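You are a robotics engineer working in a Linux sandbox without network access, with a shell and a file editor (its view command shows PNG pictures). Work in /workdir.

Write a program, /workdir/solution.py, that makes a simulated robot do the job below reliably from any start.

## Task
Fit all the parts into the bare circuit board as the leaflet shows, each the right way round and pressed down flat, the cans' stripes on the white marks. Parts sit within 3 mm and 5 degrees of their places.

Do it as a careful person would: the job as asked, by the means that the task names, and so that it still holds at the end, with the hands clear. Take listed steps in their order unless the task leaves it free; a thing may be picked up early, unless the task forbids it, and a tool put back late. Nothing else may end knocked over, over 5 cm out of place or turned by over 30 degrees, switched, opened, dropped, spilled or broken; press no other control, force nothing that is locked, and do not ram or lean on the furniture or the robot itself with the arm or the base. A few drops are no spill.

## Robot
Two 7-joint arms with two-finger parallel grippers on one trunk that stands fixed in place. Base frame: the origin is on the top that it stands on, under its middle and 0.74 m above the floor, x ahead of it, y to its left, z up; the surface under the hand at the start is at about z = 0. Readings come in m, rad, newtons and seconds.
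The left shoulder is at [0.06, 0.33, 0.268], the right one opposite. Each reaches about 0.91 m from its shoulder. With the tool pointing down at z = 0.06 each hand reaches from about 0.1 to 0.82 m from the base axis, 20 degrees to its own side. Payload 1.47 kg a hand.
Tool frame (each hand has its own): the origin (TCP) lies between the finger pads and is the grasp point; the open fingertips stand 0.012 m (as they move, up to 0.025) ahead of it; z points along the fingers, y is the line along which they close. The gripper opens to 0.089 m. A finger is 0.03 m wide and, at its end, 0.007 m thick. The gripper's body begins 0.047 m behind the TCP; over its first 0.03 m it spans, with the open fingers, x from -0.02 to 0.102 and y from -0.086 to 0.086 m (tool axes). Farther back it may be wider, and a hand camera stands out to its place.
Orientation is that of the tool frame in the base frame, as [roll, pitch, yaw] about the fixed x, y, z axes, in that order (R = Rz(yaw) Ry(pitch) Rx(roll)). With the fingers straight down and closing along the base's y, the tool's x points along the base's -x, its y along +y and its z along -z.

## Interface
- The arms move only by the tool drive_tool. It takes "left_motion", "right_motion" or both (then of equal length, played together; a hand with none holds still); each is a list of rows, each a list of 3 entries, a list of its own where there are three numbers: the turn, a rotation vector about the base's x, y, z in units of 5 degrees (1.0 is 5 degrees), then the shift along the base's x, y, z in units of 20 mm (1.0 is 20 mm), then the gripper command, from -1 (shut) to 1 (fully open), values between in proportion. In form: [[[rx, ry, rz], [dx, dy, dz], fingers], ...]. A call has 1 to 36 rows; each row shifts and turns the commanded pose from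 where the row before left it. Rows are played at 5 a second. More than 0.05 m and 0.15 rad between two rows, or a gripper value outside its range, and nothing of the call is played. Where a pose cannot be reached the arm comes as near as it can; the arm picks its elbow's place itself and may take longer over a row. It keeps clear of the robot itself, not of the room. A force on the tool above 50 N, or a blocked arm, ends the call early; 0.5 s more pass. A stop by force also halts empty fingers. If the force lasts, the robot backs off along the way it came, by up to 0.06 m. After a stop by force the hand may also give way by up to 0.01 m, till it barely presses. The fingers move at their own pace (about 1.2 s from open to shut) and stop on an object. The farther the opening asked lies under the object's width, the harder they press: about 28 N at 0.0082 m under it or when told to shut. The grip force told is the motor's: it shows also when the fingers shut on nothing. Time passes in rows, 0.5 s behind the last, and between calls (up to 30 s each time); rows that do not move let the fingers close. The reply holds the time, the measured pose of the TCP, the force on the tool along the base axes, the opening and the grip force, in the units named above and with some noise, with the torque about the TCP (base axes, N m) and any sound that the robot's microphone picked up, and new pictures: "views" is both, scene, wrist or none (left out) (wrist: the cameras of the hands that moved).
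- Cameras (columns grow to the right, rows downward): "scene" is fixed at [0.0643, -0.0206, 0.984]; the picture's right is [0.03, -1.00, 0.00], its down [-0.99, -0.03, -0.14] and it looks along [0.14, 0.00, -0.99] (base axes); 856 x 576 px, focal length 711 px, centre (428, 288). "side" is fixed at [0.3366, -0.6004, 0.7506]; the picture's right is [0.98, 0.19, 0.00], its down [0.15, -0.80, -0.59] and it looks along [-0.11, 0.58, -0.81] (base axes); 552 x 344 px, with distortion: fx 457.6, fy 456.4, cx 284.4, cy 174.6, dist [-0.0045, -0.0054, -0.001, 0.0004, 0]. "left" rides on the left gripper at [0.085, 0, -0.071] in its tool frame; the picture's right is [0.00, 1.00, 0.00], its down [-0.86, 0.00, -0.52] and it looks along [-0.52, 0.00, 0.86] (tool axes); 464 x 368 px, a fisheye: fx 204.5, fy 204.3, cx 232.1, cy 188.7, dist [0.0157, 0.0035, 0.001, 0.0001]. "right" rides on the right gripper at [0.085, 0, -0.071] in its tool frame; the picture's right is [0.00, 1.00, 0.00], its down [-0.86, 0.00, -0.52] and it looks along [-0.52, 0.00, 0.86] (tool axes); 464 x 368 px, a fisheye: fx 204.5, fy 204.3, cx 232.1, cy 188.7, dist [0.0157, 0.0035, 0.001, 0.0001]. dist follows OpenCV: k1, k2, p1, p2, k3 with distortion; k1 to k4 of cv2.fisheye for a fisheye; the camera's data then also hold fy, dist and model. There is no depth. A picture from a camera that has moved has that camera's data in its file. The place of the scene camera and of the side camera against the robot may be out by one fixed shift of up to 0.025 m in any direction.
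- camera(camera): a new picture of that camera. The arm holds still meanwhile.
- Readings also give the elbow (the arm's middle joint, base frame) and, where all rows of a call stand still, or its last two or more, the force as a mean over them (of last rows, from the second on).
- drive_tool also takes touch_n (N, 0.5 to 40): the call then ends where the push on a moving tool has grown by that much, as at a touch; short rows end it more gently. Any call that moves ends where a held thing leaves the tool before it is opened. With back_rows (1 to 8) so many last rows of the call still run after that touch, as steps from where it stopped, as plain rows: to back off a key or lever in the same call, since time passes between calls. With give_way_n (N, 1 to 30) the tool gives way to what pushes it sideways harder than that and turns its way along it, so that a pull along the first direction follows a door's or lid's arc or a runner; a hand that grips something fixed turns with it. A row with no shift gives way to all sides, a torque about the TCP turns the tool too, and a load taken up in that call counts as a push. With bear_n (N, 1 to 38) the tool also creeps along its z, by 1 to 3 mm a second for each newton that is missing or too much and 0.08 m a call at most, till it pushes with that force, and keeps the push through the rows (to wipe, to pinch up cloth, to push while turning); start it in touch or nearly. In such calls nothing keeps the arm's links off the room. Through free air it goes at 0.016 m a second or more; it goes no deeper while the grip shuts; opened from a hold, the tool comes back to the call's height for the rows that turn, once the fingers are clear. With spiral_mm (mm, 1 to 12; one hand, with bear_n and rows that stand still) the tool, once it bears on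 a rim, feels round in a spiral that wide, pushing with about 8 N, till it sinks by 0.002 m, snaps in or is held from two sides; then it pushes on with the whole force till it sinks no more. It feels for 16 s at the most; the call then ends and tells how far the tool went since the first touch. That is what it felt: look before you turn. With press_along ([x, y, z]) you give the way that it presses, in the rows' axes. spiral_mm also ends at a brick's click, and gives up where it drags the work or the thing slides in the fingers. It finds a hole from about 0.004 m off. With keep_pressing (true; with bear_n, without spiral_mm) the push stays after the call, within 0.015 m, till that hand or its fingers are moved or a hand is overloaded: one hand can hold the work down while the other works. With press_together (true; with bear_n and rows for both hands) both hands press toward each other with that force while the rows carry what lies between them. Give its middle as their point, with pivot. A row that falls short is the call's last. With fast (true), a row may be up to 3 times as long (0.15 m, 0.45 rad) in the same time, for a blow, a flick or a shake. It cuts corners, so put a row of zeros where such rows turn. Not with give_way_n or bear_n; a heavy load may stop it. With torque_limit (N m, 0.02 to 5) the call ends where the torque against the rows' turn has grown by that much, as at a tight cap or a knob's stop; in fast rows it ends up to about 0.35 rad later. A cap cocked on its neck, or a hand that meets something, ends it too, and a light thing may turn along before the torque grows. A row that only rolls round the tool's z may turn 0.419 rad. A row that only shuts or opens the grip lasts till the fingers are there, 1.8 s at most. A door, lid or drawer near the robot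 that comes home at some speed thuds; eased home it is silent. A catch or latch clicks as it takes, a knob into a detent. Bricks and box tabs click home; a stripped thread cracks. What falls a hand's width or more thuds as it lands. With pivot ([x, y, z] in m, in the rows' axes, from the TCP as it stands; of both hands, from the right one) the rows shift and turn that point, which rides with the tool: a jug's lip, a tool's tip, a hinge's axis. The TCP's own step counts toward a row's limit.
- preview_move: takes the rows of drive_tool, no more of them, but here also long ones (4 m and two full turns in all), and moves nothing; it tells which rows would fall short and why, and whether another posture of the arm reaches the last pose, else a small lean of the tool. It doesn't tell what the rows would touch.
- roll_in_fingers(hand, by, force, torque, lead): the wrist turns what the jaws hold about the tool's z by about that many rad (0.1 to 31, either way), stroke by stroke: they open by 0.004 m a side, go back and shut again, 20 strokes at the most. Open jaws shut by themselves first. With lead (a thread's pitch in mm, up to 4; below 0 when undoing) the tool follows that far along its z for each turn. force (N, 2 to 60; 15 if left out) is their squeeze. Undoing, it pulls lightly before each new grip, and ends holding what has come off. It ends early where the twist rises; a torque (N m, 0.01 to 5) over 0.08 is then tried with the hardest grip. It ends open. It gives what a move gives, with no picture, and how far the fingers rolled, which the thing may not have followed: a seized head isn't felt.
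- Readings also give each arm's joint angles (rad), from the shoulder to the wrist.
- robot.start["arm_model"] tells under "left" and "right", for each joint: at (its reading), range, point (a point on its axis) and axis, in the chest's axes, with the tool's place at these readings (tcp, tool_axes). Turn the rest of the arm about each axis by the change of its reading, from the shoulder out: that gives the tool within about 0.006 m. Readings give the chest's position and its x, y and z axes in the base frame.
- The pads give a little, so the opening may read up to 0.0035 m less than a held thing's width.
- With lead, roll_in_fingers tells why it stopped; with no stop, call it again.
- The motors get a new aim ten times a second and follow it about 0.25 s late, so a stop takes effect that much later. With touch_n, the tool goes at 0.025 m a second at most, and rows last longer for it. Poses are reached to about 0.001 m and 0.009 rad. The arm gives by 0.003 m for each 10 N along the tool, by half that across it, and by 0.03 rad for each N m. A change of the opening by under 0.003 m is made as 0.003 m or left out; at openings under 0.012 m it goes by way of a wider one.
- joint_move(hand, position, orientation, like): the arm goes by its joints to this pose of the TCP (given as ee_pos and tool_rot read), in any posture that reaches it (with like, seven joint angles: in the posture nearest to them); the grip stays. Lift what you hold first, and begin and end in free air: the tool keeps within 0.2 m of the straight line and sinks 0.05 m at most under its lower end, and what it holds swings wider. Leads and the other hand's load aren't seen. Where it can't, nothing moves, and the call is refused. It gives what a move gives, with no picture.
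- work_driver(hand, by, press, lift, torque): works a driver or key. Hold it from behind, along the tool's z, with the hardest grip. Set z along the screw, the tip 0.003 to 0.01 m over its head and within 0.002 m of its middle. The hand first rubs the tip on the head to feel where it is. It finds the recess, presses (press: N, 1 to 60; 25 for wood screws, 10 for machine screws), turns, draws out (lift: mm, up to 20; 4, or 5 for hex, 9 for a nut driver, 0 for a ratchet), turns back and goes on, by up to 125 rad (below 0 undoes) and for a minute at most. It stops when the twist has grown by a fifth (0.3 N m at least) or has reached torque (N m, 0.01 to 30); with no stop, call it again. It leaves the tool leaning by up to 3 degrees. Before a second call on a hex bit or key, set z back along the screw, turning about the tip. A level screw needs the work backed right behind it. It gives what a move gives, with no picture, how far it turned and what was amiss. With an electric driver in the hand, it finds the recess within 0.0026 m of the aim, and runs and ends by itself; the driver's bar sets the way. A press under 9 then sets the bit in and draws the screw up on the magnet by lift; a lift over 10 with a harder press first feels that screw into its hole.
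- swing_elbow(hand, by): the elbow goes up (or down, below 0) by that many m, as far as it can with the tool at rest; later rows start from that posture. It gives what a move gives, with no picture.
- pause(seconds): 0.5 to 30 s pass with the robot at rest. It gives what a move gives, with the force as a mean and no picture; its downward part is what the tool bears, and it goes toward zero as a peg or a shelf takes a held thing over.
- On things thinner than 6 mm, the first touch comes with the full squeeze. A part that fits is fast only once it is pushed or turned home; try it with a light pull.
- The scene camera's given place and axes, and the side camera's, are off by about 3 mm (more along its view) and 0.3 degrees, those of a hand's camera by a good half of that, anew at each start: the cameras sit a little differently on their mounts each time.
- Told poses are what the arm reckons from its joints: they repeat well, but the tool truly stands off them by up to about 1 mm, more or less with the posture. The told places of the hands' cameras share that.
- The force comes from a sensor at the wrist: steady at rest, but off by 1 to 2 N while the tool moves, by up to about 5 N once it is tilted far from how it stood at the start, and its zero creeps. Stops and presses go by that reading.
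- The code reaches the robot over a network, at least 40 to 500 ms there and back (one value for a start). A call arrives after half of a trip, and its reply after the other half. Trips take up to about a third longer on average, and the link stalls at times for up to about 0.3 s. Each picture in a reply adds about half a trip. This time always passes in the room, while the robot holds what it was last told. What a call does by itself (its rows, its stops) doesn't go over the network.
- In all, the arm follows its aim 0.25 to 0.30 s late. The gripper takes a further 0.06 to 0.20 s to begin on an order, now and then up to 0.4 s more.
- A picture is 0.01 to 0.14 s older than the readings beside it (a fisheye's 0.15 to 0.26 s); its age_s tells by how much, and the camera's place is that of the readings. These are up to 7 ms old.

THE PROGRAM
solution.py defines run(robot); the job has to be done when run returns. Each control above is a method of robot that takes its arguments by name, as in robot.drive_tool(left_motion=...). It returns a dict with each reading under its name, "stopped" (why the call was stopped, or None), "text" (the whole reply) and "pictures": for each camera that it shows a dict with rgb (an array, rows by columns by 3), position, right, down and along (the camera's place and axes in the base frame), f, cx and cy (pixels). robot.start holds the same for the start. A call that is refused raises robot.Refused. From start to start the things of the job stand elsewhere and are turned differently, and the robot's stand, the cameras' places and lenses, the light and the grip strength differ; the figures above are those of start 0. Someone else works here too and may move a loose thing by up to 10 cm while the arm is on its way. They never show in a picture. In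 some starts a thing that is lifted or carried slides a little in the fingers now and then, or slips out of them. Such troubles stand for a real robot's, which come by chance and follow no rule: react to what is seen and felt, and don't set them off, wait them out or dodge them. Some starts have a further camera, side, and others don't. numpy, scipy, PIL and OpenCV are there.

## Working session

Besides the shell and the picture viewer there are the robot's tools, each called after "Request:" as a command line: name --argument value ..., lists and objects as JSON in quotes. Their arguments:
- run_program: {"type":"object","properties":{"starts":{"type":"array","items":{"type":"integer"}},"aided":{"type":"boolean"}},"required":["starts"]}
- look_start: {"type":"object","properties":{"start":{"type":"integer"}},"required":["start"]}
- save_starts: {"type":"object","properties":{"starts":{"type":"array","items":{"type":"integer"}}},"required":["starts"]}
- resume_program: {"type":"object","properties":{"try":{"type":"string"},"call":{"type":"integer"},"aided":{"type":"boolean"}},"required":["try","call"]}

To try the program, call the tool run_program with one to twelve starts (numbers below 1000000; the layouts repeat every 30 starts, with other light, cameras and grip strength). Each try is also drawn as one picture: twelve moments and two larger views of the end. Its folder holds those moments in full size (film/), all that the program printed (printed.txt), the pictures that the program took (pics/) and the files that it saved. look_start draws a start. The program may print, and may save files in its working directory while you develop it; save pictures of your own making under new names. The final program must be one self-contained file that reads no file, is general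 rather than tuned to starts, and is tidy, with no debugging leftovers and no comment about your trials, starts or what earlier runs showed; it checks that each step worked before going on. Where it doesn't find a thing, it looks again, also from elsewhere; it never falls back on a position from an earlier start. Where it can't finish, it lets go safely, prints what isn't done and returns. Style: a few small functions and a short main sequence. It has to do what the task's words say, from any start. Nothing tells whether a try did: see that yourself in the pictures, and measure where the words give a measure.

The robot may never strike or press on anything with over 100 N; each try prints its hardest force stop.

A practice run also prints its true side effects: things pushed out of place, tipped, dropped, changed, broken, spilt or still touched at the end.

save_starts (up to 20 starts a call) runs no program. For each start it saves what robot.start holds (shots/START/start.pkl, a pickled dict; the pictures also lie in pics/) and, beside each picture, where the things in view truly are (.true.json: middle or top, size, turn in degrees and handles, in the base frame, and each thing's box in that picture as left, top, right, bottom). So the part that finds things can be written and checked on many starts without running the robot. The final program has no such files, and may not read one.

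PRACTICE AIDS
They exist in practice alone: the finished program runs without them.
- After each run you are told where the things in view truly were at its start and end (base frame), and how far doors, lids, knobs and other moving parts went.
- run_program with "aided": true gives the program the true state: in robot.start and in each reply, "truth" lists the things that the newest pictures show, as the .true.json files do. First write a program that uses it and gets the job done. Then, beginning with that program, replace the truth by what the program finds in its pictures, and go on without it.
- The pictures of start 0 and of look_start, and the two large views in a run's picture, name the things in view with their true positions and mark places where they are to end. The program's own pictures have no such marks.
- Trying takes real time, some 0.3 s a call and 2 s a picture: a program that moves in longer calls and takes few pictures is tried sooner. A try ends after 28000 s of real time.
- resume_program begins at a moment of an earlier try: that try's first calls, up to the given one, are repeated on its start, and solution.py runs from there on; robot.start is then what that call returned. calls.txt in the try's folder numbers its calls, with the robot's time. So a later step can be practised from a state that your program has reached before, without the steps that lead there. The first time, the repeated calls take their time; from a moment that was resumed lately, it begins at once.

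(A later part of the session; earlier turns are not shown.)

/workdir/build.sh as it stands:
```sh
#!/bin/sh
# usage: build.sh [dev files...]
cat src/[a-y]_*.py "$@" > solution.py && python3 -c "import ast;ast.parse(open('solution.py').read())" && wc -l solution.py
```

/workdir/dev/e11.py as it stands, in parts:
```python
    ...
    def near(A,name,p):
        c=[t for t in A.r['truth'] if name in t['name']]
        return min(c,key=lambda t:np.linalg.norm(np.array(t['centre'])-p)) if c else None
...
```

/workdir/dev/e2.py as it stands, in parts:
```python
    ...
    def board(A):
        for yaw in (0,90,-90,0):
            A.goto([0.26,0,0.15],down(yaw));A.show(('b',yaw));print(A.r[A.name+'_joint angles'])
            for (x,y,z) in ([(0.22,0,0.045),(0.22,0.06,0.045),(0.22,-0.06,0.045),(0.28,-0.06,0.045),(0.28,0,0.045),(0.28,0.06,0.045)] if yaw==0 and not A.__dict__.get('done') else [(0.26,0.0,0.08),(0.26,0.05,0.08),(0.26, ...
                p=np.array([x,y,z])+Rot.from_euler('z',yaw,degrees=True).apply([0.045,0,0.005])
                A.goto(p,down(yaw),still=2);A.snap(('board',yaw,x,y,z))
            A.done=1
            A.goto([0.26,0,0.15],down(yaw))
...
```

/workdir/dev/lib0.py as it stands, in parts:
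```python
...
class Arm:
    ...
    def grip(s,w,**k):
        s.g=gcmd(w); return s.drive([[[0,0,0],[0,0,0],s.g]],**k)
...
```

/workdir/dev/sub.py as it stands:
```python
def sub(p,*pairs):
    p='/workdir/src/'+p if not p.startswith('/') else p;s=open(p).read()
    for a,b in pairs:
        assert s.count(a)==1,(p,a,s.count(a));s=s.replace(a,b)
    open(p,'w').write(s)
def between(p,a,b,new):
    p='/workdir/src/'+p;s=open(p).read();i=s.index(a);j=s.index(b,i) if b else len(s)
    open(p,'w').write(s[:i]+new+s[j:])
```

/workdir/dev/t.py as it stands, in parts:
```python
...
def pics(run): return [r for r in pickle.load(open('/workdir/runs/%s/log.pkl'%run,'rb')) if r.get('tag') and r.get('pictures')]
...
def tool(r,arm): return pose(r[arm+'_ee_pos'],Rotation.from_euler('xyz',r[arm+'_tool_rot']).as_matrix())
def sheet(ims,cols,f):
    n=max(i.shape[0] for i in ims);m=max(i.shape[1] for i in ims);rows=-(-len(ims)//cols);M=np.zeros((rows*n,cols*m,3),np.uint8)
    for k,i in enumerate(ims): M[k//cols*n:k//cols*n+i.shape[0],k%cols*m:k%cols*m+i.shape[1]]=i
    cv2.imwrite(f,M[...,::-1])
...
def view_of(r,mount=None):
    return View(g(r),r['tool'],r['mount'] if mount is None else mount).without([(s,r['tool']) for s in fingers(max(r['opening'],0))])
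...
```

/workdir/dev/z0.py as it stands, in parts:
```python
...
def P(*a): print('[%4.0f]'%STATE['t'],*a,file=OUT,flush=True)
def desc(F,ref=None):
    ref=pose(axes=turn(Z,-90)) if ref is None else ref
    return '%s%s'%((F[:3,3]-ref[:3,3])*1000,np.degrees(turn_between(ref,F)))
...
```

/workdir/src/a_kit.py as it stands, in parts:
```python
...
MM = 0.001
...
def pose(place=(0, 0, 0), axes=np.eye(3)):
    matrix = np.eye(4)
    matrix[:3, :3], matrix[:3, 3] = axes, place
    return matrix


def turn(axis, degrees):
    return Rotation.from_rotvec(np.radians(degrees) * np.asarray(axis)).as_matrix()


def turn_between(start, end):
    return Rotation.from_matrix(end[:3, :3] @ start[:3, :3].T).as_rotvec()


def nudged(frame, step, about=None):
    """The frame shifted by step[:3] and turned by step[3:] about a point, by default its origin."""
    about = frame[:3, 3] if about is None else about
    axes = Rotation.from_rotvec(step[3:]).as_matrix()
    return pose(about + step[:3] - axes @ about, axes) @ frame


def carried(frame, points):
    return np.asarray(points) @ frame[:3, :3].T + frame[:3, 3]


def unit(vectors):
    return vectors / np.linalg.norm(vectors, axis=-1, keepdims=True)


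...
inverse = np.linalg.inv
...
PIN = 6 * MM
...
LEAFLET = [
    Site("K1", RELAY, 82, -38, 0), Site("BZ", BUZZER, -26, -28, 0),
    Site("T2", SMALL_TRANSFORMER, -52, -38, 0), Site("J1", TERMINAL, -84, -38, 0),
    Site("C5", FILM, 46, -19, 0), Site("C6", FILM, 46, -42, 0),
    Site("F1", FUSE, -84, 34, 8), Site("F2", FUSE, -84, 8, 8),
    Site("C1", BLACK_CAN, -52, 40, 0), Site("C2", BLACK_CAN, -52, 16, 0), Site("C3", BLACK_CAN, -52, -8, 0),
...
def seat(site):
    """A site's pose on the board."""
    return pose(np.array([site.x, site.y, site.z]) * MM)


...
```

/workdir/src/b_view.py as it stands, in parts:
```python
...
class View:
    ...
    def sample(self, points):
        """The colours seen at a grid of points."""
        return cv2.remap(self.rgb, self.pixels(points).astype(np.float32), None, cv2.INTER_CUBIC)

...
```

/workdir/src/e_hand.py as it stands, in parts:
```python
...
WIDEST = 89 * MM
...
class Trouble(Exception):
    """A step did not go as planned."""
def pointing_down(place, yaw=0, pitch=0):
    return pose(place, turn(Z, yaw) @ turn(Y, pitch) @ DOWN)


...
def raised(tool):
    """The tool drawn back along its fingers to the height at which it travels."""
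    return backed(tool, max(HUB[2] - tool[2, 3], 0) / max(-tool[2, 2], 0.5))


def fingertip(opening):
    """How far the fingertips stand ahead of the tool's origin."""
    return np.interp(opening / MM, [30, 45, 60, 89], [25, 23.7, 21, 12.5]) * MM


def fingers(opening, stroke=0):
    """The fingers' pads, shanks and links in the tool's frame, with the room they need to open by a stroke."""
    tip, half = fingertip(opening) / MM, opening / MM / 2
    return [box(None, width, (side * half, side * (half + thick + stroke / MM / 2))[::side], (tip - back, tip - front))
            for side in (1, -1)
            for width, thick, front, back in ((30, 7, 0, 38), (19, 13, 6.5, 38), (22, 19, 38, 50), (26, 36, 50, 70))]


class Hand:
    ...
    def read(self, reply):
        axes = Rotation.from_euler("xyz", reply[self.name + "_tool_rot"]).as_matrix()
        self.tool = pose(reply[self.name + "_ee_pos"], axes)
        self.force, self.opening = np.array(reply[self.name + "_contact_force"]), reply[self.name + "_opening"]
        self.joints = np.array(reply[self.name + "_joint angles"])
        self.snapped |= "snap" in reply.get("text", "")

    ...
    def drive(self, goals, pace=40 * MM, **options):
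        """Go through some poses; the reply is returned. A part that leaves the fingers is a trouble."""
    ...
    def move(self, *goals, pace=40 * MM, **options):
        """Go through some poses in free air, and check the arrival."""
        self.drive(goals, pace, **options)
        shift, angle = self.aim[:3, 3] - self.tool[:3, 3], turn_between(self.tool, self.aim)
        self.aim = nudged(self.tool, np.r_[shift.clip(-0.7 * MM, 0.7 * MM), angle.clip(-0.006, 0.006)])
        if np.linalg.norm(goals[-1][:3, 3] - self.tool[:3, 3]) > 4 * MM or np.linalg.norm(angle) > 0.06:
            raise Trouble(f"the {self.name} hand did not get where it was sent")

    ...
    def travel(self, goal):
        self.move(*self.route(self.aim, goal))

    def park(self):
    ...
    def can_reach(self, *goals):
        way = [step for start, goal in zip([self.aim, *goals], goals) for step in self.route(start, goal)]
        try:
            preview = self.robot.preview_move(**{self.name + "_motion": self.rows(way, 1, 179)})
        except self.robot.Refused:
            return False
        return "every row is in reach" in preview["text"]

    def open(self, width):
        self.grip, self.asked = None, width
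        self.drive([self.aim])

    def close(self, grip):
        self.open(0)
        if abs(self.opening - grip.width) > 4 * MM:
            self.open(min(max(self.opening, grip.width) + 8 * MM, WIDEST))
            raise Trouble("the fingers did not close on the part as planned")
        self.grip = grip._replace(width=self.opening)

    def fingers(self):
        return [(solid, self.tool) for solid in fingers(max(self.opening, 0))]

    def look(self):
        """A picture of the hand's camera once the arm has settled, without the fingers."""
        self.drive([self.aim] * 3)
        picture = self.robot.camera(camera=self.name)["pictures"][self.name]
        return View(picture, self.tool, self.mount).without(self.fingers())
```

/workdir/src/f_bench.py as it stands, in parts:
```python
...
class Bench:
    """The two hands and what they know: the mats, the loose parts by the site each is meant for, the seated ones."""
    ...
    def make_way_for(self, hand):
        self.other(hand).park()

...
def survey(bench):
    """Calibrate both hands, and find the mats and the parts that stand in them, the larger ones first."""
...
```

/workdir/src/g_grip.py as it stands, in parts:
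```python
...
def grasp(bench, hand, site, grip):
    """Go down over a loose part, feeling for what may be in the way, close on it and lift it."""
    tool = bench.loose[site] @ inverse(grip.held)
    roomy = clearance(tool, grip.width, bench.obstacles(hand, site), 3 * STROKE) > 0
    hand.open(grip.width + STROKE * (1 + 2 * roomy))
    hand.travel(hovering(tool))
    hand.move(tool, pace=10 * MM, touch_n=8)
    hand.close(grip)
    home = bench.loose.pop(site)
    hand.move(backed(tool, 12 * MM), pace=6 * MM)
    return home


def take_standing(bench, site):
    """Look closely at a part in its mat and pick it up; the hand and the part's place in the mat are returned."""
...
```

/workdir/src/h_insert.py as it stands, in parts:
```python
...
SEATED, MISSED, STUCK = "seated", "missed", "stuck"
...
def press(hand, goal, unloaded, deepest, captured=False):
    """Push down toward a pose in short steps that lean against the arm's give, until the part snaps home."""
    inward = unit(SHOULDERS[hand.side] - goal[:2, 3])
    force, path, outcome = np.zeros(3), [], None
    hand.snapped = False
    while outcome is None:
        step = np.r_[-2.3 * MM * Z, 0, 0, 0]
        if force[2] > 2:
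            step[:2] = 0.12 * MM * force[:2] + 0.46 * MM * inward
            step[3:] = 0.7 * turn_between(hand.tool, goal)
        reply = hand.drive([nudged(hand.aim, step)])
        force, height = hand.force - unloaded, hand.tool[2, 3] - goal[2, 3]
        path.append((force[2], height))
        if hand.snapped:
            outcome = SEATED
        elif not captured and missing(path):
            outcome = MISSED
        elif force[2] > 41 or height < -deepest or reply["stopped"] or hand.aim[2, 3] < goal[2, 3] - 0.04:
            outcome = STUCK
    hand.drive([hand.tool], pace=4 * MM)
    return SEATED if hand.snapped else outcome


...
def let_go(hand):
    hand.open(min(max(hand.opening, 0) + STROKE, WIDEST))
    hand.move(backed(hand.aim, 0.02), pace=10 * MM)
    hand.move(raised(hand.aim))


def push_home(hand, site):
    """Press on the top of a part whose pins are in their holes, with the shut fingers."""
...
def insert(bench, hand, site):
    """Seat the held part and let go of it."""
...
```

```bash
cd /workdir && head -66 runs/024_start1/trace.txt | cut -c7-130
```

```text
 left 0.226 -0.076 0 hover [-0.5 -0.7 -0.2][ 0.2 -0.1  0.1]
   12 [ 0.7  0.4 12.3][0.2 0.  0.1] aim [ 0.  0. 12.][0. 0. 0.]
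      [ 0.  -0.4 10.4][ 0.1 -0.1  0.2]
      [-0.2 -0.5  7.5][ 0.1 -0.1  0.1]
      [-0.1 -0.4  5.4][ 0.1 -0.1  0.1]
      [-0.2 -0.2  3.2][ 0.2 -0.1  0.1]
      [-0.2  0.2  0.8][ 0.2 -0.1  0.1]
     still [-0.2  0.1  0.7][ 0.1 -0.1  0.1]
     xy [-0.3  0.1  0.7][ 0.1 -0.1  0.1] [0.3 0.3 0.5][0. 0. 0.]
     xy [0.4 0.9 0.4][ 0.1 -0.1  0.2] [0.6 0.6 0.5][0. 0. 0.]
     xy [0.3 0.8 0.5][ 0.1 -0.1  0.1] [0.9 0.9 0.5][0. 0. 0.]
     xy [1.  1.6 0.7][ 0.1 -0.1  0.2] [1.2 1.2 0.5][0. 0. 0.]
     xy [0.9 1.5 0.7][ 0.1 -0.1  0.1] [1.5 1.5 0.5][0. 0. 0.]
     xy [0.9 1.5 0.7][ 0.1 -0.1  0.1] [1.8 1.8 0.5][0. 0. 0.]
     xy [1.6 2.7 0.6][ 0.1 -0.1  0.2] [2.1 2.1 0.5][0. 0. 0.]
     xy [1.5 2.6 0.6][ 0.1 -0.1  0.1] [2.4 2.4 0.5][0. 0. 0.]
 left 0.226 -0.076 180 hover [-0.5 -0.6  0.1][ 0.3 -0.  -0.1]
   12 [ 0.1  0.1 12.3][ 0.2 -0.  -0.1] aim [ 0. -0. 12.][0. 0. 0.]
      [-0.1  0.5  9.5][ 0.2 -0.  -0.1]
      [-0.1  0.4  7.4][ 0.2 -0.  -0.1]
      [-0.1 -0.3  5.3][ 0.2 -0.  -0.1]
      [-0.1  0.1  3. ][ 0.2 -0.  -0.1]
      [0.  0.  0.8][ 0.2 -0.  -0.1]
     still [ 0.  -0.1  1. ][ 0.2 -0.  -0.1]
     xy [ 0.  -0.1  0.9][ 0.2 -0.  -0.1] [0.3 0.3 0.5][0. 0. 0.]
     xy [0.4 0.8 0.6][ 0.2 -0.  -0.1] [0.6 0.6 0.5][0. 0. 0.]
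     xy [0.4 0.7 0.6][ 0.2 -0.  -0.1] [0.9 0.9 0.5][0. 0. 0.]
     xy [1.  1.6 0.5][ 0.2 -0.  -0.1] [1.2 1.2 0.5][0. 0. 0.]
     xy [1.  1.5 0.6][ 0.2 -0.  -0.1] [1.5 1.5 0.5][0. 0. 0.]
     xy [1.4 2.4 0.6][ 0.2 -0.  -0.1] [1.8 1.8 0.5][0. 0. 0.]
     xy [1.4 2.5 0.6][ 0.2 -0.  -0.1] [2.1 2.1 0.5][0. 0. 0.]
     xy [1.4 2.5 0.6][ 0.2 -0.  -0.1] [2.4 2.4 0.5][0. 0. 0.]
 left 0.203 -0.034 180 hover [-0.1  0.1 -0.2][ 0.  -0.1  0. ]
   12 [-0.2  0.2 11.9][ 0.1 -0.1 -0.1] aim [ 0.  0. 12.][ 0. -0.  0.]
      [-0.2  0.5 10. ][ 0.1 -0.1  0. ]
      [0.  0.3 7.5][ 0.  -0.1  0. ]
      [-0.1  0.   5. ][ 0.  -0.1  0. ]
      [0.1 0.  2.9][ 0.  -0.1 -0.1]
      [ 0.  -0.1  0.4][ 0.1 -0.1 -0.1]
     still [ 0.  -0.2  0.5][ 0.  -0.1 -0.1]
     xy [ 0.  -0.2  0.5][ 0.  -0.1 -0.1] [0.3 0.3 0.5][ 0. -0.  0.]
     xy [0.9 0.8 0.5][ 0.  -0.1  0. ] [0.6 0.6 0.5][ 0. -0.  0.]
     xy [0.8 0.8 0.5][ 0.  -0.1 -0.1] [0.9 0.9 0.5][ 0. -0.  0.]
     xy [0.8 0.8 0.5][ 0.  -0.1 -0.1] [1.2 1.2 0.5][ 0. -0.  0.]
     xy [1.2 1.7 0.5][ 0.  -0.1  0. ] [1.5 1.5 0.5][ 0. -0.  0.]
     xy [1.1 1.6 0.5][ 0.  -0.1 -0.1] [1.8 1.8 0.5][ 0. -0.  0.]
     xy [1.8 2.5 0.5][ 0.  -0.1  0. ] [2.1 2.1 0.5][ 0. -0.  0.]
     xy [1.8 2.4 0.5][ 0.  -0.1 -0.1] [2.4 2.4 0.5][ 0. -0.  0.]
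 left 0.26 0.054 0 hover [0.2 0.9 0.4][0.  0.2 0.2]
   12 [ 0.6 -0.1 11.5][0.1 0.1 0.2] aim [-0.  0. 12.][0. 0. 0.]
      [0.2 0.1 9.8][0.  0.1 0.2]
      [ 0.3 -0.4  7.6][0.  0.1 0.2]
      [ 0.2 -0.2  5.6][0.  0.1 0.2]
      [0.2 0.2 3. ][0.  0.1 0.2]
      [ 0.5 -0.2  0.3][0.  0.1 0.2]
     still [ 0.4 -0.2  0.3][0.  0.1 0.2]
     xy [ 0.4 -0.2  0.3][0.  0.1 0.2] [0.3 0.3 0.5][0. 0. 0.]
     xy [ 0.4 -0.2  0.3][0.  0.1 0.2] [0.6 0.6 0.5][0. 0. 0.]
     xy [1.  0.8 0.3][0.  0.1 0.2] [0.9 0.9 0.5][0. 0. 0.]
     xy [1.  0.7 0.4][0.  0.1 0.2] [1.2 1.2 0.5][0. 0. 0.]
     xy [1.5 1.8 0.4][0.  0.1 0.2] [1.5 1.5 0.5][0. 0. 0.]
     xy [1.5 1.7 0.4][0.  0.1 0.2] [1.8 1.8 0.5][0. 0. 0.]
     xy [2.3 2.2 0.3][0.  0.1 0.2] [2.1 2.1 0.5][0. 0. 0.]
     xy [2.2 2.3 0.2][0.  0.1 0.2] [2.4 2.4 0.5][0. 0. 0.]
 right 0.226 -0.076 0 hover [-0.3  0.1 -0.6][-0.2  0.1 -0.1]
   12 [ 0.3  0.8 11.8][-0.1  0.  -0.2] aim [ 0.   0.1 12. ][-0.  0. -0.]
```

```bash
cd /workdir
cat > /tmp/e.py <<'EOF'
import sys; sys.path.insert(0,'/workdir/dev')
from sub import *
between('h_insert.py','OFFSETS =','\n\ndef missing','''
''')
between('h_insert.py','def feel_in(','def let_go','''def trials(turns):
    """Poses about a seat at which to try a part's pins, the likeliest first; each turn is (degrees, cost)."""
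    options = sorted((x * x + y * y + cost, angle, x, y)
                     for x in range(-2, 3) for y in range(-2, 3) for angle, cost in turns)
    return [pose(np.array([x, y, 0]) * 1.15 * MM, turn(Z, angle)) for cost, angle, x, y in options if cost <= 5]


def approach(hand, goal):
    """Bring the held part down until its pins are a little over their holes, even if it has slid in the fingers.
    The force on the free hand is returned."""
    hand.travel(pose(0.03 * Z) @ goal)
    unloaded = hand.force
    if hand.drive([pose(2 * PIN * Z) @ goal], pace=3 * MM, touch_n=5)["stopped"]:
        hand.drive([pose(5 * MM * Z) @ hand.tool])
    return unloaded


def feel_in(hand, goals, deepest):
    """Try the held part in its holes, at one pose of the tool after another while its pins miss them."""
    for goal in goals:
        if goal is goals[0] or np.linalg.norm(turn_between(hand.aim, goal)) > 1:
            unloaded = approach(hand, goal)
        else:
            hand.move(pose((hand.aim - goal)[2, 3] * Z) @ goal)
        outcome = press(hand, goal, unloaded, deepest)
        if outcome != MISSED:
            return outcome
        hand.drive([pose(4.5 * MM * Z) @ hand.aim])
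    return MISSED


''')
between('h_insert.py','def insert(',None,'''def insert(bench, hand, site, turns=((0, 0),)):
    """Seat the held part and let go of it."""
    goals = [hand.board @ seat(site) @ trial @ inverse(hand.grip.held) for trial in trials(turns)]
    tip = carried(inverse(hand.grip.held), fingertip(hand.grip.width) * Z)[2]
    outcome = feel_in(hand, goals, np.clip(tip - 2.5 * MM, 0, 3 * MM))
    if outcome == MISSED:
        raise Trouble("the pins did not find their holes")
    let_go(hand)
    if outcome == STUCK and not push_home(hand, site):
        raise Trouble("the part did not go home")
    bench.seated.append(site)
''')
EOF
python3 /tmp/e.py
cat > dev/z4.py <<'EOF'
SITE={s.name:s for s in LEAFLET}
def tr(near): return [(t['name'][:9],t['yaw'],np.round(t['centre'],4).tolist()) for t in STATE['truth'] if np.linalg.norm(np.array(t['centre'])[:2]-near[:2])<0.012]
def one(b,name,errs):
    site=SITE[name];STATE['site']=name;STATE['tries']=0;STATE['notes']=[];P('=====',name,b.hands[0].robot.n)
    if name=='J1':
        h=b.hands[0];b.make_way_for(h);h.asked=WIDEST
        for yaw in(0,-90,-180,-270):
            t=pointing_down(b.loose[site][:3,3]+[0,0,.07],yaw)
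            if h.can_reach(t): h.travel(t);h.look()
    hand,home=take_standing(b,site)
    if name=='C4':
        for dx,a in((0,0),(.001,0),(0,10),(.002,0),(0,20)):
            goal=pose([dx,0,0])@home@pose(axes=turn(Z,a))@inverse(hand.grip.held)
            hand.travel(pose(2*PIN*Z)@goal);r=hand.drive([goal],pace=2*MM,touch_n=6);P('foam',dx,a,desc(hand.tool,goal),hand.force)
            hand.move(pose(2*PIN*Z)@goal)
    for e in errs:
        goals=[hand.board@seat(site)@pose(axes=turn(Z,e))@t@inverse(hand.grip.held) for t in trials([(0,0)])][:(5 if e in(0,180) else 2)]
        if not hand.can_reach(goals[0]): continue
        tip=site.kind.tip;o=feel_in(hand,goals,np.clip(tip-2.5*MM,0,3*MM));P('err',e,o)
        if o!=MISSED:
            let_go(hand)
            if o==STUCK: push_home(hand,site)
            b.seated.append(site);hand.asked=WIDEST;hand.travel(pointing_down((hand.board@seat(site))[:3,3]+[0,0,.08],0));hand.look();P('truth',tr((hand.board@seat(site))[:3,3]));return
def _run(robot):
    b=Bench(robot);survey(b)
    for name,errs in(('K1',(180,0)),('BZ',(180,0)),('J1',(180,0)),('C5',(0,)),('C6',(180,0)),('F1',(0,)),('F2',(180,0)),('C1',(25,20,15,10,0)),('C3',(-20,-15,-10,0)),('U1',(0,)),('C4',(15,10,5,0)),('L1',(180,0))):
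        try: one(b,name,errs)
        except Trouble: pass
    h=b.hands[0];b.make_way_for(h);h.open(0)
    for p,d in(((.13,-.03,.035),(.07,0,0)),((.13,-.215,.032),(.07,0,0))):
        t=pointing_down(p,-90);h.travel(t);r=h.drive([pose(d)@t],pace=2*MM,touch_n=15);P('push',h.tool[:3,3],h.tool[:3,3]*1000,h.force);h.move(t);h.move(raised(t))
EOF
./build.sh dev/z0.py dev/z4.py
```

```text
1143 solution.py
```

Request:
run_program --starts '[1]' --aided true

```text
start 1: the program crashed; ended at 1191 s after 796 calls; force stops 0; side effects: tht film a on the floor; picture: runs/025_start1/film.png
truly, at the start (base frame, m): round buzzer middle [0.198, 0.163, 0.016], turned -90.0 degrees; blue relay middle [0.198, -0.223, 0.019], turned -90.0 degrees; green terminal connector middle [0.198, 0.287, 0.02], turned -90.0 degrees; small transformer middle [0.198, 0.225, 0.02], turned -90.0 degrees; red film capacitor middle [0.198, -0.285, 0.021], turned -90.0 degrees; red film capacitor middle [0.198, -0.347, 0.021], turned -90.0 degrees; orange blade fuse middle [0.26, 0.287, 0.017], turned -90.0 degrees; orange blade fuse middle [0.26, 0.225, 0.017], turned -90.0 degrees; black can capacitor middle [0.322, 0.287, 0.024], turned -90.0 degrees; black can capacitor middle [0.322, 0.225, 0.024], turned -90.0 degrees; black can capacitor middle [0.26, 0.163, 0.024], turned -90.0 degrees; green control card middle [0.259, -0.223, 0.025], turned -90.0 degrees; heat sink middle [0.323, -0.232, 0.03], turned -90.0 degrees; heat sink middle [0.323, -0.338, 0.03], turned -90.0 degrees; copper ring inductor middle [0.26, -0.291, 0.03], turned -90.0 degrees; brown can capacitor middle [0.26, -0.347, 0.031], turned -90.0 degrees
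truly, at the end (base frame, m): round buzzer middle [0.217, -0.004, 0.022], turned 90.0 degrees; blue relay middle [0.207, -0.112, 0.025], turned -90.0 degrees; green terminal connector middle [0.207, 0.054, 0.027], turned 90.0 degrees; small transformer middle [0.198, 0.225, 0.02], turned -90.0 degrees; red film capacitor middle [0.416, 1.021, -0.734], turned -139.0 degrees; red film capacitor middle [0.203, -0.076, 0.027], turned 90.0 degrees; orange blade fuse middle [0.253, 0.054, 0.032], turned 90.0 degrees; orange blade fuse middle [0.266, 0.06, 0.025], turned -90.0 degrees; black can capacitor middle [0.237, 0.022, 0.03], turned -90.0 degrees; black can capacitor middle [0.322, 0.225, 0.024], turned -90.0 degrees; black can capacitor middle [0.285, 0.022, 0.03], turned -90.0 degrees; green control card middle [0.202, -0.034, 0.031], turned -90.0 degrees; heat sink middle [0.323, -0.232, 0.03], turned -90.0 degrees; heat sink middle [0.323, -0.338, 0.03], turned -90.0 degrees; copper ring inductor middle [0.249, -0.114, 0.036], turned 90.0 degrees; brown can capacitor middle [0.256, -0.076, 0.037], turned -90.0 degrees
 cpu 30
Traceback (most recent call last):
  File "solution.py", line 1110, in run
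    try: _run(spy)
         ~~~~^^^^^
  File "solution.py", line 1143, in _run
    t=pointing_down(p,-90);h.travel(t);r=h.drive([pose(d)@t],pace=2*MM,touch_n=15);P('push',h.tool[:3,3],h.tool[:3,3]*1000,h.force);h.move(t);h.move(raised(t))
                           ~~~~~~~~^^^
  File "solution.py", line 681, in travel
    self.move(*self.route(self.aim, goal))
    ~~~~~~~~~^^^^^^^^^^^^^^^^^^^^^^^^^^^^^
  File "solution.py", line 666, in move
    raise Trouble(f"the {self.name} hand did not get where it was sent")
<run_path>.Trouble: the right hand did not get where it was sent
```

```bash
cd /workdir && grep -vE "choose|confirm" runs/025_start1/trace.txt | cut -c1-330 | head -75
```

```text
[  33] cal right [244.9 -30.2  20.3][ 0.1  0.1 -0. ] [ 85.2  -0.5 -71.3]
[  93] cal left [245.1 -29.   20.1][0.1 0.  0.2] [ 84.5   0.8 -71.6]
[ 117] ===== K1 69
[ 147] closed 15.4 15.1 [ 0.3  0.2 -0.3][-0.1  0.2  0.3] [-0.5 -0.2 -0.1]
[ 168] press missed [0.1 0.7 5.6][ 0.1 -0.  -0.1] path (0.4 0.5)9.6/0 (0.3 0.6)7.0/0 (0.2 0.5)6.0/4 (0.1 0.6)5.6/7 (0.1 0.6)5.6/10 (0.1 0.7)5.6/16
[ 178] press missed [-0.   1.6  6. ][ 0.3  0.  -0.1] path (0.2 -0.6)7.3/0 (0.1 -0.3)5.8/1 (0.2 -0.4)5.8/6 (0.2 -0.4)5.8/10 (0.2 -0.5)5.8/14 (0.2 -0.4)5.8/18
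[ 188] press missed [1.5 0.2 5.6][0.1 0.1 0.1] path (0.7 0.4)7.8/0 (0.5 0.5)5.8/0 (0.9 -0.2)5.7/4 (0.9 -0.4)5.7/10 (0.9 -0.4)5.7/14 (1.1 -0.4)5.7/19
[ 198] press missed [1.  0.6 5.6][-0.1  0.1  0.1] path (0.7 0.1)7.8/0 (1.1 0.6)6.2/2 (0.9 0.6)5.6/5 (0.9 0.6)5.6/10 (0.9 0.6)5.6/14 (1.0 0.6)5.6/18
[ 207] press missed [-0.  -0.5  5.5][-0.3  0.1 -0.1] path (0.9 0.1)7.7/0 (0.2 -0.6)6.6/2 (-0.1 -0.6)5.5/4 (-0.1 -0.6)5.5/11 (-0.0 -0.6)5.4/16
[ 208] err 180 missed
[ 230] press seated [ 0.1 -0.4 -0. ][-0.3 -0.1 -0. ] path (0.9 0.3)9.5/-0 (0.7 -0.3)7.1/0 (0.3 -0.4)6.2/2 (0.1 -0.6)5.1/6 (0.1 -0.6)4.7/10 (0.2 -0.6)4.4/12 (0.2 -0.5)3.4/16 (-0.2 -0.6)2.7/19 (0.1 -0.4)0.1/17
[ 230] err 0 seated
[ 240] truth [('blue rela', -90.0, [0.207, -0.112, 0.025])]
[ 240] ===== BZ 144
[ 262] closed 12.0 12.1 [-0.4 -0.5  0.7][-0.1  0.1 -0.2] [0.2 0.5 0.1]
[ 282] press seated [0.1 0.  1.1][0.4 0.  0. ] path (-0.6 -0.1)10.0/-0 (-0.3 0.1)7.8/-0 (-0.1 0.1)6.1/2 (-0.3 0.1)5.0/5 (0.0 0.2)3.7/6 (0.2 0.1)1.3/6
[ 282] err 180 seated
[ 295] truth [('round buz', 90.0, [0.217, -0.004, 0.022])]
[ 295] ===== J1 170
[ 295] PREVIEW right hand would fall short: row 2, 3 (row 2: the arm would meet the other arm; short by 0.028 m and 0.0 rad; no clear posture reaches the last pose from here; it does with the tool turned by [0.0, 0.524, 0.0] rad about the base axes)
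[ 295] PREVIEW right hand would fall short: row 2, 3 (row 2: the arm would meet the other arm; short by 0.008 m and 0.035 rad; no clear posture reaches the last pose from here; it does with the tool turned by [0.0, 0.262, 0.0] rad about the base axes)
[ 307] PREVIEW right hand would fall short: row 2, 3 (row 2: the arm would meet the other arm; short by 0.0 m and 0.157 rad; no clear posture reaches the last pose from here; it does with the tool turned by [0.0, 0.262, 0.0] rad about the base axes)
[ 321] closed 16.0 16.0 [-0.7  0.3  0.5][ 0.1 -0.2  0.1] [ 0.2  0.1 -0.3]
[ 342] press seated [0.1 0.  1.1][ 0.2  0.  -0.1] path (0.0 -0.2)9.6/0 (0.3 -0.1)7.6/-0 (0.2 0.2)5.8/2 (0.4 0.2)3.9/4 (0.2 0.1)3.2/6 (0.1 0.0)1.2/7
[ 342] err 180 seated
[ 350] truth [('green ter', 90.0, [0.207, 0.054, 0.027])]
[ 350] ===== C5 204
[ 379] closed 24.8 25.9 [ 0.3 -0.2 -0.1][ 0.3 -0.2  0.2] [-0.5 -0.1  0.1]
[ 394] press missed [ 0.8 -0.9  5.8][0.3 0.2 0.2] path (0.3 -0.8)9.3/0 (0.3 -0.6)7.2/-0 (0.5 -0.7)6.0/3 (0.7 -0.5)5.8/6 (0.5 -0.7)5.8/12 (0.7 -0.8)5.8/17
[ 403] press missed [ 1.  -0.6  5.8][ 0.1 -0.   0.1] path (0.5 -0.1)7.8/-0 (1.0 -0.6)6.7/2 (0.9 -0.5)5.9/7 (0.9 -0.5)5.8/12 (1.0 -0.5)5.8/16 (1.0 -0.5)5.8/21
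[ 413] press missed [ 1.1 -1.   5.9][ 0.1 -0.   0.1] path (0.3 -0.6)7.8/-1 (1.4 -0.9)6.4/2 (1.1 -0.9)5.9/6 (1.1 -1.0)5.9/12 (1.1 -1.0)5.9/14 (1.1 -1.0)5.9/20
[ 422] press missed [ 0.3 -1.   6. ][ 0.1 -0.   0.1] path (0.4 -0.8)7.7/0 (0.3 -1.0)6.5/1 (0.3 -1.0)5.9/5 (0.3 -1.0)5.9/11 (0.4 -1.0)5.9/16
[ 432] press missed [-0.1 -1.5  5.7][ 0.1 -0.   0.2] path (-0.4 -0.5)7.7/-0 (-0.4 -0.7)5.8/0 (-0.2 -1.1)5.7/4 (-0.2 -1.4)5.7/11 (-0.2 -1.4)5.7/14 (-0.1 -1.5)5.7/19
[ 433] err 0 missed
[ 433] ===== C6 261
[ 433] PREVIEW left hand would fall short: row 3 (row 3: the arm would meet the robot's body; short by 0.009 m and 0.0 rad; another posture of the arm reaches the last pose)
[ 433] PREVIEW left hand would fall short: row 3 (row 3: the arm would meet the other arm; short by 0.021 m and 0.0 rad; another posture of the arm reaches the last pose)
[ 444] PREVIEW right hand would fall short: row 2, 3, 4, 5, 6 (row 2: the arm would meet the robot's body; short by 0.022 m and 0.052 rad; another posture of the arm reaches the last pose)
[ 444] PREVIEW right hand would fall short: row 6, 7, 8, 9 (row 6: the arm would meet the robot's body; short by 0.056 m and 0.0 rad; another posture of the arm reaches the last pose)
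[ 455] heard: thud, thud, thud
[ 469] closed 24.8 25.9 [ 0.7  0.2 -0.2][ 0.1 -0.1  0.3] [-0.5  0.4 -0.1]
[ 499] press stuck [-0.1  0.5  1.9][-1.   0.3  0.4] path (0.4 -0.5)9.0/1 (0.0 -0.7)6.7/2 (0.0 -0.7)6.2/4 (-0.1 -0.4)5.5/9 (-0.2 -0.5)5.1/14 (-0.3 -0.2)3.8/16 (-0.2 -0.2)3.3/20 (-0.3 -0.2)3.2/23 (-0.1 -0.4)2.5/26 (-0.2 0.0)2.0/30 (-0.3 0.3)2.0/33 (-0.3 0.3)2.0/38 (-0.2 0.4)1.9/47
[ 499] err 180 stuck
[ 518] press seated [ 0.5 -0.3  0.1][-0.3 -0.   0.3] path (1.0 0.8)9.1/0 (1.0 0.5)6.3/0 (1.1 0.5)4.3/0 (1.1 0.6)2.0/0 (1.0 0.3)1.7/4 (0.6 0.2)1.5/9 (0.5 -0.3)1.6/12 (0.6 -0.3)1.5/17 (0.5 -0.4)-0.1/19
[ 523] truth [('red film ', 90.0, [0.203, -0.076, 0.027])]
[ 523] ===== F1 314
[ 545] closed 19.0 19.3 [-0.1  0.1  0.1][-0.2  0.1  0.2] [0.1 0.3 0.5]
[ 560] press missed [0.  0.3 5.4][0.1 0.1 0.2] path (0.2 0.0)10.0/0 (-0.2 0.1)7.6/-0 (0.1 0.4)6.5/2 (-0.1 0.5)5.9/5 (-0.1 0.6)5.7/10 (-0.1 0.5)5.7/14 (0.0 0.4)5.4/18
[ 569] press missed [-0.2  0.5  6.5][-0.3 -0.1 -0.3] path (0.3 -0.4)7.7/0 (0.0 -0.0)7.1/3 (-0.1 0.2)6.6/6 (0.1 0.4)6.6/11 (-0.2 0.4)6.6/16
[ 580] press missed [0.1 0.4 5.3][ 0.   0.  -0.1] path (0.2 0.0)8.9/-0 (0.3 0.1)7.0/1 (0.4 0.3)6.3/4 (0.1 0.3)5.5/5 (0.1 0.4)5.3/10 (0.1 0.4)5.3/16
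[ 590] press missed [0.1 0.2 6.2][0.  0.  0.4] path (0.1 -0.1)7.6/-0 (0.2 0.2)6.3/2 (0.2 0.2)6.3/7 (0.1 0.2)6.3/12 (0.1 0.2)6.2/16 (0.2 0.2)6.2/20
[ 600] press missed [0.6 0.7 6.3][ 0.   0.  -0.1] path (0.6 0.5)8.4/0 (0.5 0.5)6.6/-0 (0.6 0.7)6.3/4 (0.7 0.8)6.3/8 (0.6 0.8)6.3/14 (0.6 0.7)6.3/18
[ 601] err 0 missed
[ 601] ===== F2 371
[ 621] closed 19.0 19.3 [ 0.1 -0.   0.1][ 0.2 -0.2 -0.1] [0.6 0.4 0.4]
[ 652] press stuck [ 0.8  0.3 -1.2][ 0.5 -0.1  0.1] path (0.3 0.0)9.6/0 (0.0 0.1)7.8/0 (0.2 0.3)6.7/4 (0.0 0.5)6.0/7 (0.0 0.5)5.9/9 (0.2 0.5)5.9/13 (0.3 0.5)5.5/19 (0.0 0.4)3.8/20 (-0.2 0.4)3.5/22 (0.4 0.4)2.9/24 (0.7 0.2)0.4/24 (0.9 0.4)-0.4/27 (0.7 0.4)-0.5/30 (0.8 0.4)-0.6/34 (0.7 0.4)-1.2/37
[ 652] err 180 stuck
[ 672] press seated [-0.2  1.3 -0.4][ 0.1 -0.1 -0.1] path (0.5 0.1)10.0/0 (0.4 0.3)7.4/0 (0.1 -0.0)4.9/-0 (0.4 0.1)3.1/0 (0.6 0.3)1.2/3 (0.6 0.3)1.0/6 (0.5 0.5)0.9/10 (0.6 0.6)0.8/14 (0.8 0.6)0.8/19 (0.1 1.3)-0.4/19
[ 678] truth [('orange bl', 90.0, [0.253, 0.054, 0.032])]
[ 678] ===== C1 421
[ 691] closed 16.0 16.0 [0.  0.4 0.1][ 0.   0.1 -0. ] [0.5 0.5 0.8]
[ 705] press missed [ 0.2 -1.3  5.6][ 0.2 -0.1 -0.2] path (-0.3 0.5)9.4/0 (-0.2 0.9)7.3/0 (-0.1 -1.0)5.7/3 (-0.1 -1.3)5.8/8 (-0.2 -1.4)5.8/11 (0.1 -1.2)5.6/16
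[ 715] press missed [0.1 0.7 5.7][ 0.4 -0.1 -0.1] path (-0.2 -0.3)7.1/-0 (-0.0 -0.3)5.8/1 (0.1 0.9)5.8/6 (0.1 1.0)5.8/10 (0.2 0.9)5.7/15 (-0.0 0.7)5.7/21
[ 716] err 25 missed
[ 729] press missed [-0.1 -0.8  5.8][ 0.1 -0.2 -0.1] path (0.3 -0.6)8.5/0 (0.5 -0.8)6.6/1 (0.1 -0.5)5.8/3 (0.1 -0.5)5.8/8 (-0.1 -0.7)5.8/13 (-0.2 -0.8)5.7/17
[ 738] press missed [0.3 0.3 5.6][ 0.1  0.  -0.2] path (0.3 -0.1)7.3/0 (0.5 0.4)5.8/1 (0.3 0.3)5.6/6 (0.3 0.4)5.6/12 (0.2 0.3)5.6/18
[ 739] err 20 missed
[ 751] press missed [ 0.1 -0.6  5.8][0.3 0.3 0.3] path (-0.4 0.0)8.5/0 (-0.3 -0.7)6.6/0 (-0.2 -0.4)5.8/3 (-0.2 -0.3)5.8/9 (-0.3 -0.4)5.8/13 (0.0 -0.6)5.8/17
[ 760] press missed [ 0.4 -1.8  5.6][0.2 0.  0.2] path (0.1 -0.5)7.1/0 (0.2 -1.3)5.6/3 (0.5 -1.5)5.6/7 (0.3 -1.7)5.6/11 (0.2 -1.8)5.6/17
[ 761] err 15 missed
[ 776] press seated [ 1.   0.5 -0.8][ 0.1 -0.  -0.2] path (0.0 -0.1)8.8/0 (0.3 -0.5)7.0/0 (0.3 0.2)7.1/7 (0.3 0.3)7.0/11 (0.6 0.2)5.3/11 (0.6 0.2)5.2/16 (0.6 0.4)4.8/18 (1.0 0.2)1.4/13 (1.1 0.4)-0.8/15
[ 776] err 10 seated
[ 784] truth [('black can', -90.0, [0.285, 0.022, 0.03])]
[ 784] ===== C3 507
[ 803] closed 16.0 16.0 [-0.2  0.2  0.1][-0.1 -0.   0.1] [ 0.   0.6 -0.4]
```

```bash
cd /workdir && grep -vE "choose|confirm" runs/025_start1/trace.txt | tail -n +76 | sed -E 's/\([-0-9. ]+\)//g' | cut -c1-170; grep -A1 "= C5" runs/025_start1/trace.txt | cut -c1-200; grep -m4 confirm runs/025_start1/trace.txt
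cat > dev/v25.py <<'EOF'
exec(open('/workdir/dev/t.py').read())
L=pics('025_start1');ims=[]
for r in L:
    if r['tag'][0] in('J1','BZ') :
        v=view_of(r);s=SITE[r['tag'][0]]
        for F in (r['loose'].get(s.name),home(s.name),r['board']@seat(s)):
            if F is not None and np.linalg.norm((F-r['tool'])[:2,3])<0.03:
                mid=carried(F,s.kind.middle);a=unit(mid-v.place);b=unit(np.cross(a,Z));c=np.cross(a,b)
                t=np.linspace(-1,1,220)*.018;P=mid+np.dstack(np.meshgrid(t,t))@np.array([b,c])
                im=np.ascontiguousarray((255*(np.clip(v.sample(P),0,255)/255)**.7).astype(np.uint8));cv2.putText(im,'%s %s cam%s'%(s.name,r['tag'][1][:5],np.round((v.place-mid)[:2]*100)),(2,12),0,.4,(255,255,0));ims.append(im);break
sheet(ims,5,'v/a.png');print(len(ims))
EOF
python3 dev/v25.py
```

```text
[ 818] press missed [0.2 1.  5.8][-0.2 -0.1 -0. ] path 9.2/-0 7.2/1 5.9/3 5.9/12 5.8/18 5.8/22
[ 827] press missed [-0.2 -0.6  5.7][ 0.4 -0.   0.3] path 7.5/0 5.7/2 5.7/8 5.7/14 5.7/22
[ 828] err -20 missed
[ 839] press missed [0.2 0.7 5.9][-0.   0.2 -0.3] path 8.5/-0 6.6/0 5.9/4 5.9/13 5.9/17
[ 848] press missed [ 0.  -0.7  5.8][ 0.3 -0.1  0.1] path 7.3/-0 6.0/1 5.9/10 5.9/15 5.8/22
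[ 849] err -15 missed
[ 860] press missed [-0.5  0.7  5.7][-0.2  0.1 -0.2] path 9.1/0 7.2/0 5.7/4 5.7/10 5.7/19
[ 870] press missed [-0.2 -1.5  5.6][-0.2 -0.1  0. ] path 7.2/0 7.0/4 7.0/11 5.7/12 5.7/18 5.6/28
[ 871] err -10 missed
[ 883] press missed [ 0.4 -0.2  5.6][-0.2  0.5  0.2] path 9.1/-0 7.2/-0 5.8/2 5.6/8 5.6/15 5.6/24
[ 892] press missed [ 0.4 -1.4  5.5][0.  0.2 0.1] path 7.7/-0 6.3/1 5.5/6 5.5/14 5.5/21
[ 901] press missed [-0.  -0.2  5.5][0.1 0.2 0.1] path 7.4/-0 5.6/-0 5.6/8 5.6/15 5.5/20
[ 910] press seated [-0.2 -0.2 -0.6][ 0.  -0.1  0.2] path 7.2/-0 5.9/1 4.4/5 3.3/8 2.2/12 -0.6/9
[ 910] err 0 seated
[ 919] truth [('black can', -90.0, [0.237, 0.022, 0.03])]
[ 919] ===== U1 614
[ 936] closed 40.0 40.0 [-0.5 -0.6  0.2][0.  0.3 0.3] [-0.1  0.6 -0.5]
[ 950] press seated [-0.4 -0.1  0.8][-0.4 -0.2  0.3] path 9.6/-1 7.7/0 6.1/2 5.1/7 3.7/10 0.8/8
[ 950] err 0 seated
[ 957] truth [('green con', -90.0, [0.202, -0.034, 0.031])]
[ 957] ===== C4 639
[ 972] closed 25.0 24.8 [-0.6 -0.   0.1][ 0.1  0.  -0. ] [-0.6  0.5 -0.6]
[ 978] foam 0 0 [-0.2 -0.4  0.1][ 0.1  0.  -0. ] [-0.3  0.7 -0.7]
[ 983] STOPPED 653 stopped in row 6 (left hand): the force on the tool changed by as much as was asked; the commanded pose now lies on the row's line, as far along as th
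[ 983] foam 0.001 0 [-0.  -0.2  6. ][ 0.1  0.  -0. ] [-0.5  0.4 -0.6]
[ 988] STOPPED 656 stopped in row 6 (left hand): the force on the tool changed by as much as was asked; the commanded pose now lies on the row's line, as far along as th
[ 988] foam 0 10 [-0.2 -0.3  5.3][-0.1  0.1 -0.1] [-0.6  0.7 -0.5]
[ 994] STOPPED 659 stopped in row 6 (left hand): the force on the tool changed by as much as was asked; the commanded pose now lies on the row's line, as far along as th
[ 994] foam 0.002 0 [0.4 0.4 5.9][0.  0.1 0.3] [-0.3  0.9 -0.1]
[1000] STOPPED 662 stopped in row 7 (left hand): the force on the tool changed by as much as was asked; the commanded pose now lies on the row's line, as far along as th
[1000] foam 0 20 [-0.6 -0.2  6. ][ 0.1 -0.2 -0.2] [-0.4  0.4 -0.1]
[1016] press missed [-0.   0.5  6. ][ 0.1  0.2 -0.1] path 9.9/0 7.3/1 6.0/3 6.0/8 6.0/12 6.0/15 6.0/22
[1024] press missed [-0.3 -0.5  5.8][-0.  -0.2  0.4] path 8.5/0 6.9/0 5.9/5 5.8/10 5.8/15
[1025] err 15 missed
[1037] press missed [ 0.3 -1.4  6.1][-0.1 -0.   0.1] path 10.0/0 7.6/-0 6.2/1 6.2/7 6.2/12 6.1/17
[1046] press missed [ 0.  -0.5  5.8][-0.1 -0.   0.1] path 8.1/0 6.1/1 5.8/5 5.8/10 5.8/16
[1047] err 10 missed
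[1062] press missed [ 0.1 -0.6  5.9][ 0.  -0.1 -0. ] path 9.1/0 7.4/2 7.4/6 6.2/8 5.9/15 5.9/19 5.9/23 5.9/26
[1074] press seated [ 0.  -1.3 -0.5][-0.3 -0.4 -0.1] path 7.9/0 7.5/4 7.4/9 5.4/9 5.4/13 5.4/20 5.1/25 -0.5/16
[1074] err 5 seated
[1082] truth [('brown can', -90.0, [0.256, -0.076, 0.037])]
[1082] ===== L1 731
[1103] closed 14.4 14.4 [-0.1 -0.2 -0.6][0.1 0.  0.2] [-0.4  0.7 -0.8]
[1125] press missed [ 0.7 -0.2  5.2][-0.1 -0.  -0. ] path 9.3/0 7.1/1 6.0/4 5.3/7 5.3/13 5.3/16 5.2/20
[1136] press missed [ 0.7 -0.9  5.2][-0.3 -0.   0.1] path 7.7/0 5.2/1 5.2/7 5.2/12 5.2/14 5.2/18
[1144] press missed [ 1.  -1.9  5.3][ 0.  -0.1  0.1] path 7.7/1 5.5/2 5.3/5 5.3/11 5.3/16
[1158] press seated [ 0.4 -0.4 -1. ][-0.2 -0.1 -0. ] path 7.1/0 5.8/3 4.8/6 4.6/10 4.0/13 2.9/16 2.5/19 2.1/22 -1.0/20
[1158] err 180 seated
[1166] truth [('copper ri', 90.0, [0.249, -0.114, 0.036])]
[1184] STOPPED 793 stopped in row 19 (right hand): the force on the tool changed by as much as was asked; the commanded pose now lies on the row's line, as far along as 
[1184] push [ 0.2 -0.   0. ] [157.9 -29.2  34.5] [-1.3  0.6 -0.6]
[1190] TROUBLE the right hand did not get where it was sent ['_run_module_as_main', '_run', 'travel', 'move']
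[ 350] ===== C5 204
[ 356] choose left [(0.07, 'l', 258, 25, True), (0.17, 'l', 168, 9, False), (0.32, 'l', -12, 9, False), (0.36, 'r', 198, 25, False)]
[ 138] confirm [ 197.9 -223.8   14.1][0.  0.  0.2] -> [ 198.6 -223.    14.1][-0.  -0.   0.2]
[ 253] confirm [197.6 163.3  14.1][0.  0.  0.2] -> [197.9 162.7  14.3][ 0. -0. -0.]
[ 312] confirm [197.3 287.7  14.1][0.  0.  0.2] -> [198.  287.   14.3][-0.  0. -0.]
[ 370] confirm [ 198.  -285.2   14.1][0.  0.  0.2] -> [ 199.1 -284.4   14.1][0.  0.  0.2]
5
```

View /workdir/v/a.png

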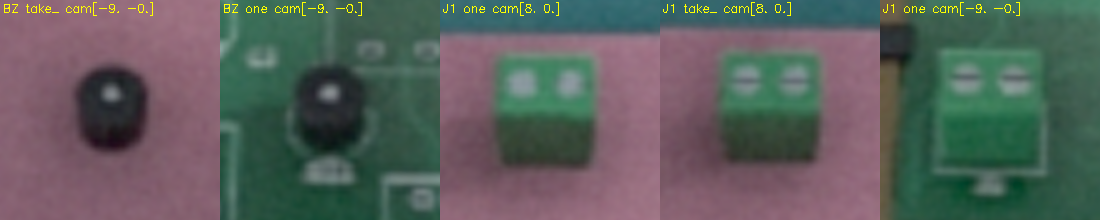

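```bash
cd /workdir
cat > /tmp/e.py <<'EOF'
import sys; sys.path.insert(0,'/workdir/dev')
from sub import *
sub('h_insert.py',('''            step[3:] = 0.7 * turn_between(hand.tool, goal)
''','''            step[3:] = 0.7 * turn_between(hand.tool, goal)
        else:
            step[:2] = 0.6 * (goal - hand.tool)[:2, 3]
'''))
sub('g_grip.py',('''    hand.close(grip)
    home = bench.loose.pop(site)
''','''    hand.close(grip)
    home = bench.loose.pop(site)
    hand.grip = hand.grip._replace(held=pose(carried(inverse(hand.tool), tool[:3, 3]) * [1, 0, 1]) @ grip.held)
'''))
EOF
python3 /tmp/e.py
cat > dev/z4.py <<'EOF'
SITE={s.name:s for s in LEAFLET}
def wiggle(hand,un,tag):
    t=hand.tool;y=t[:3,1];a=hand.aim;base=pose(-1.2*MM*Z)@t;out=[]
    for s in(0,2.3,-2.3,0):
        hand.drive([pose(s*MM*y)@base]);out.append('%.1f/%.0f/z%.1f/%.0f'%((hand.tool-t)[:3,3]@y*1000,(hand.force-un)@y,(hand.tool-t)[2,3]*1000,(hand.force-un)[2]))
    P('WIGGLE',tag,*out)
def upto(hand,goal,un,F):
    for k in range(14):
        step=np.r_[0,0,-1.2*MM if hand.tool[2,3]-goal[2,3]<.008 else -2.3*MM,0,0,0]
        if (hand.force-un)[2]<2: step[:2]=.6*(goal-hand.tool)[:2,3]
        hand.drive([nudged(hand.aim,step)])
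        if (hand.force-un)[2]>F or hand.snapped: break
    return '%s %.0f'%(desc(hand.tool,goal),(hand.force-un)[2])
def one(b,name):
    site=SITE[name];STATE['site']=name;STATE['tries']=0;STATE['notes']=[];P('=====',name,b.hands[0].robot.n)
    hand,home=take_standing(b,site);hand.snapped=False
    G=hand.board@seat(site)@inverse(hand.grip.held)
    goal=pose([.0025,0,0])@G;un=approach(hand,goal);wiggle(hand,un,'off '+upto(hand,goal,un,15));hand.move(pose(.012*Z)@G)
    wiggle(hand,un,'on '+upto(hand,G,un,7));wiggle(hand,un,'on '+upto(hand,G,un,14))
    if not hand.snapped:
        o=press(hand,G,un,np.clip(site.kind.tip-2.5*MM,0,3*MM))
        if o==STUCK: wiggle(hand,un,'stuck')
        if o==MISSED:
            hand.drive([pose(.01*Z)@hand.aim]);return insert(b,hand,site)
    let_go(hand)
    if not hand.snapped: push_home(hand,site)
    b.seated.append(site)
    if name=='J1':
        hand.asked=WIDEST;hand.travel(pointing_down((hand.board@seat(site))[:3,3]+[-.01,0,.06],0));hand.look()
def _run(robot):
    b=Bench(robot);survey(b)
    for name in 'K1 BZ J1 C5 C6 F1 F2 C1 U1 Q1 L1'.split(): one(b,name)
    h=b.hands[1];b.make_way_for(h);h.open(0)
    t=pointing_down((.24,.095,.032),0);t=pointing_down((.40,.2,.032),0)
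    t=pointing_down((.33,.105,.032),0);h.travel(t);r=h.drive([pose([0,.04,0])@t],pace=2*MM,touch_n=15);P('push',h.tool[:3,3]*1000,h.force,[(f[:3,3]*1000,s.corners.max(0)*1000) for s,f in b.mats]);h.move(t);h.move(raised(t))
EOF
./build.sh dev/z0.py dev/z4.py
```

```text
1150 solution.py
```

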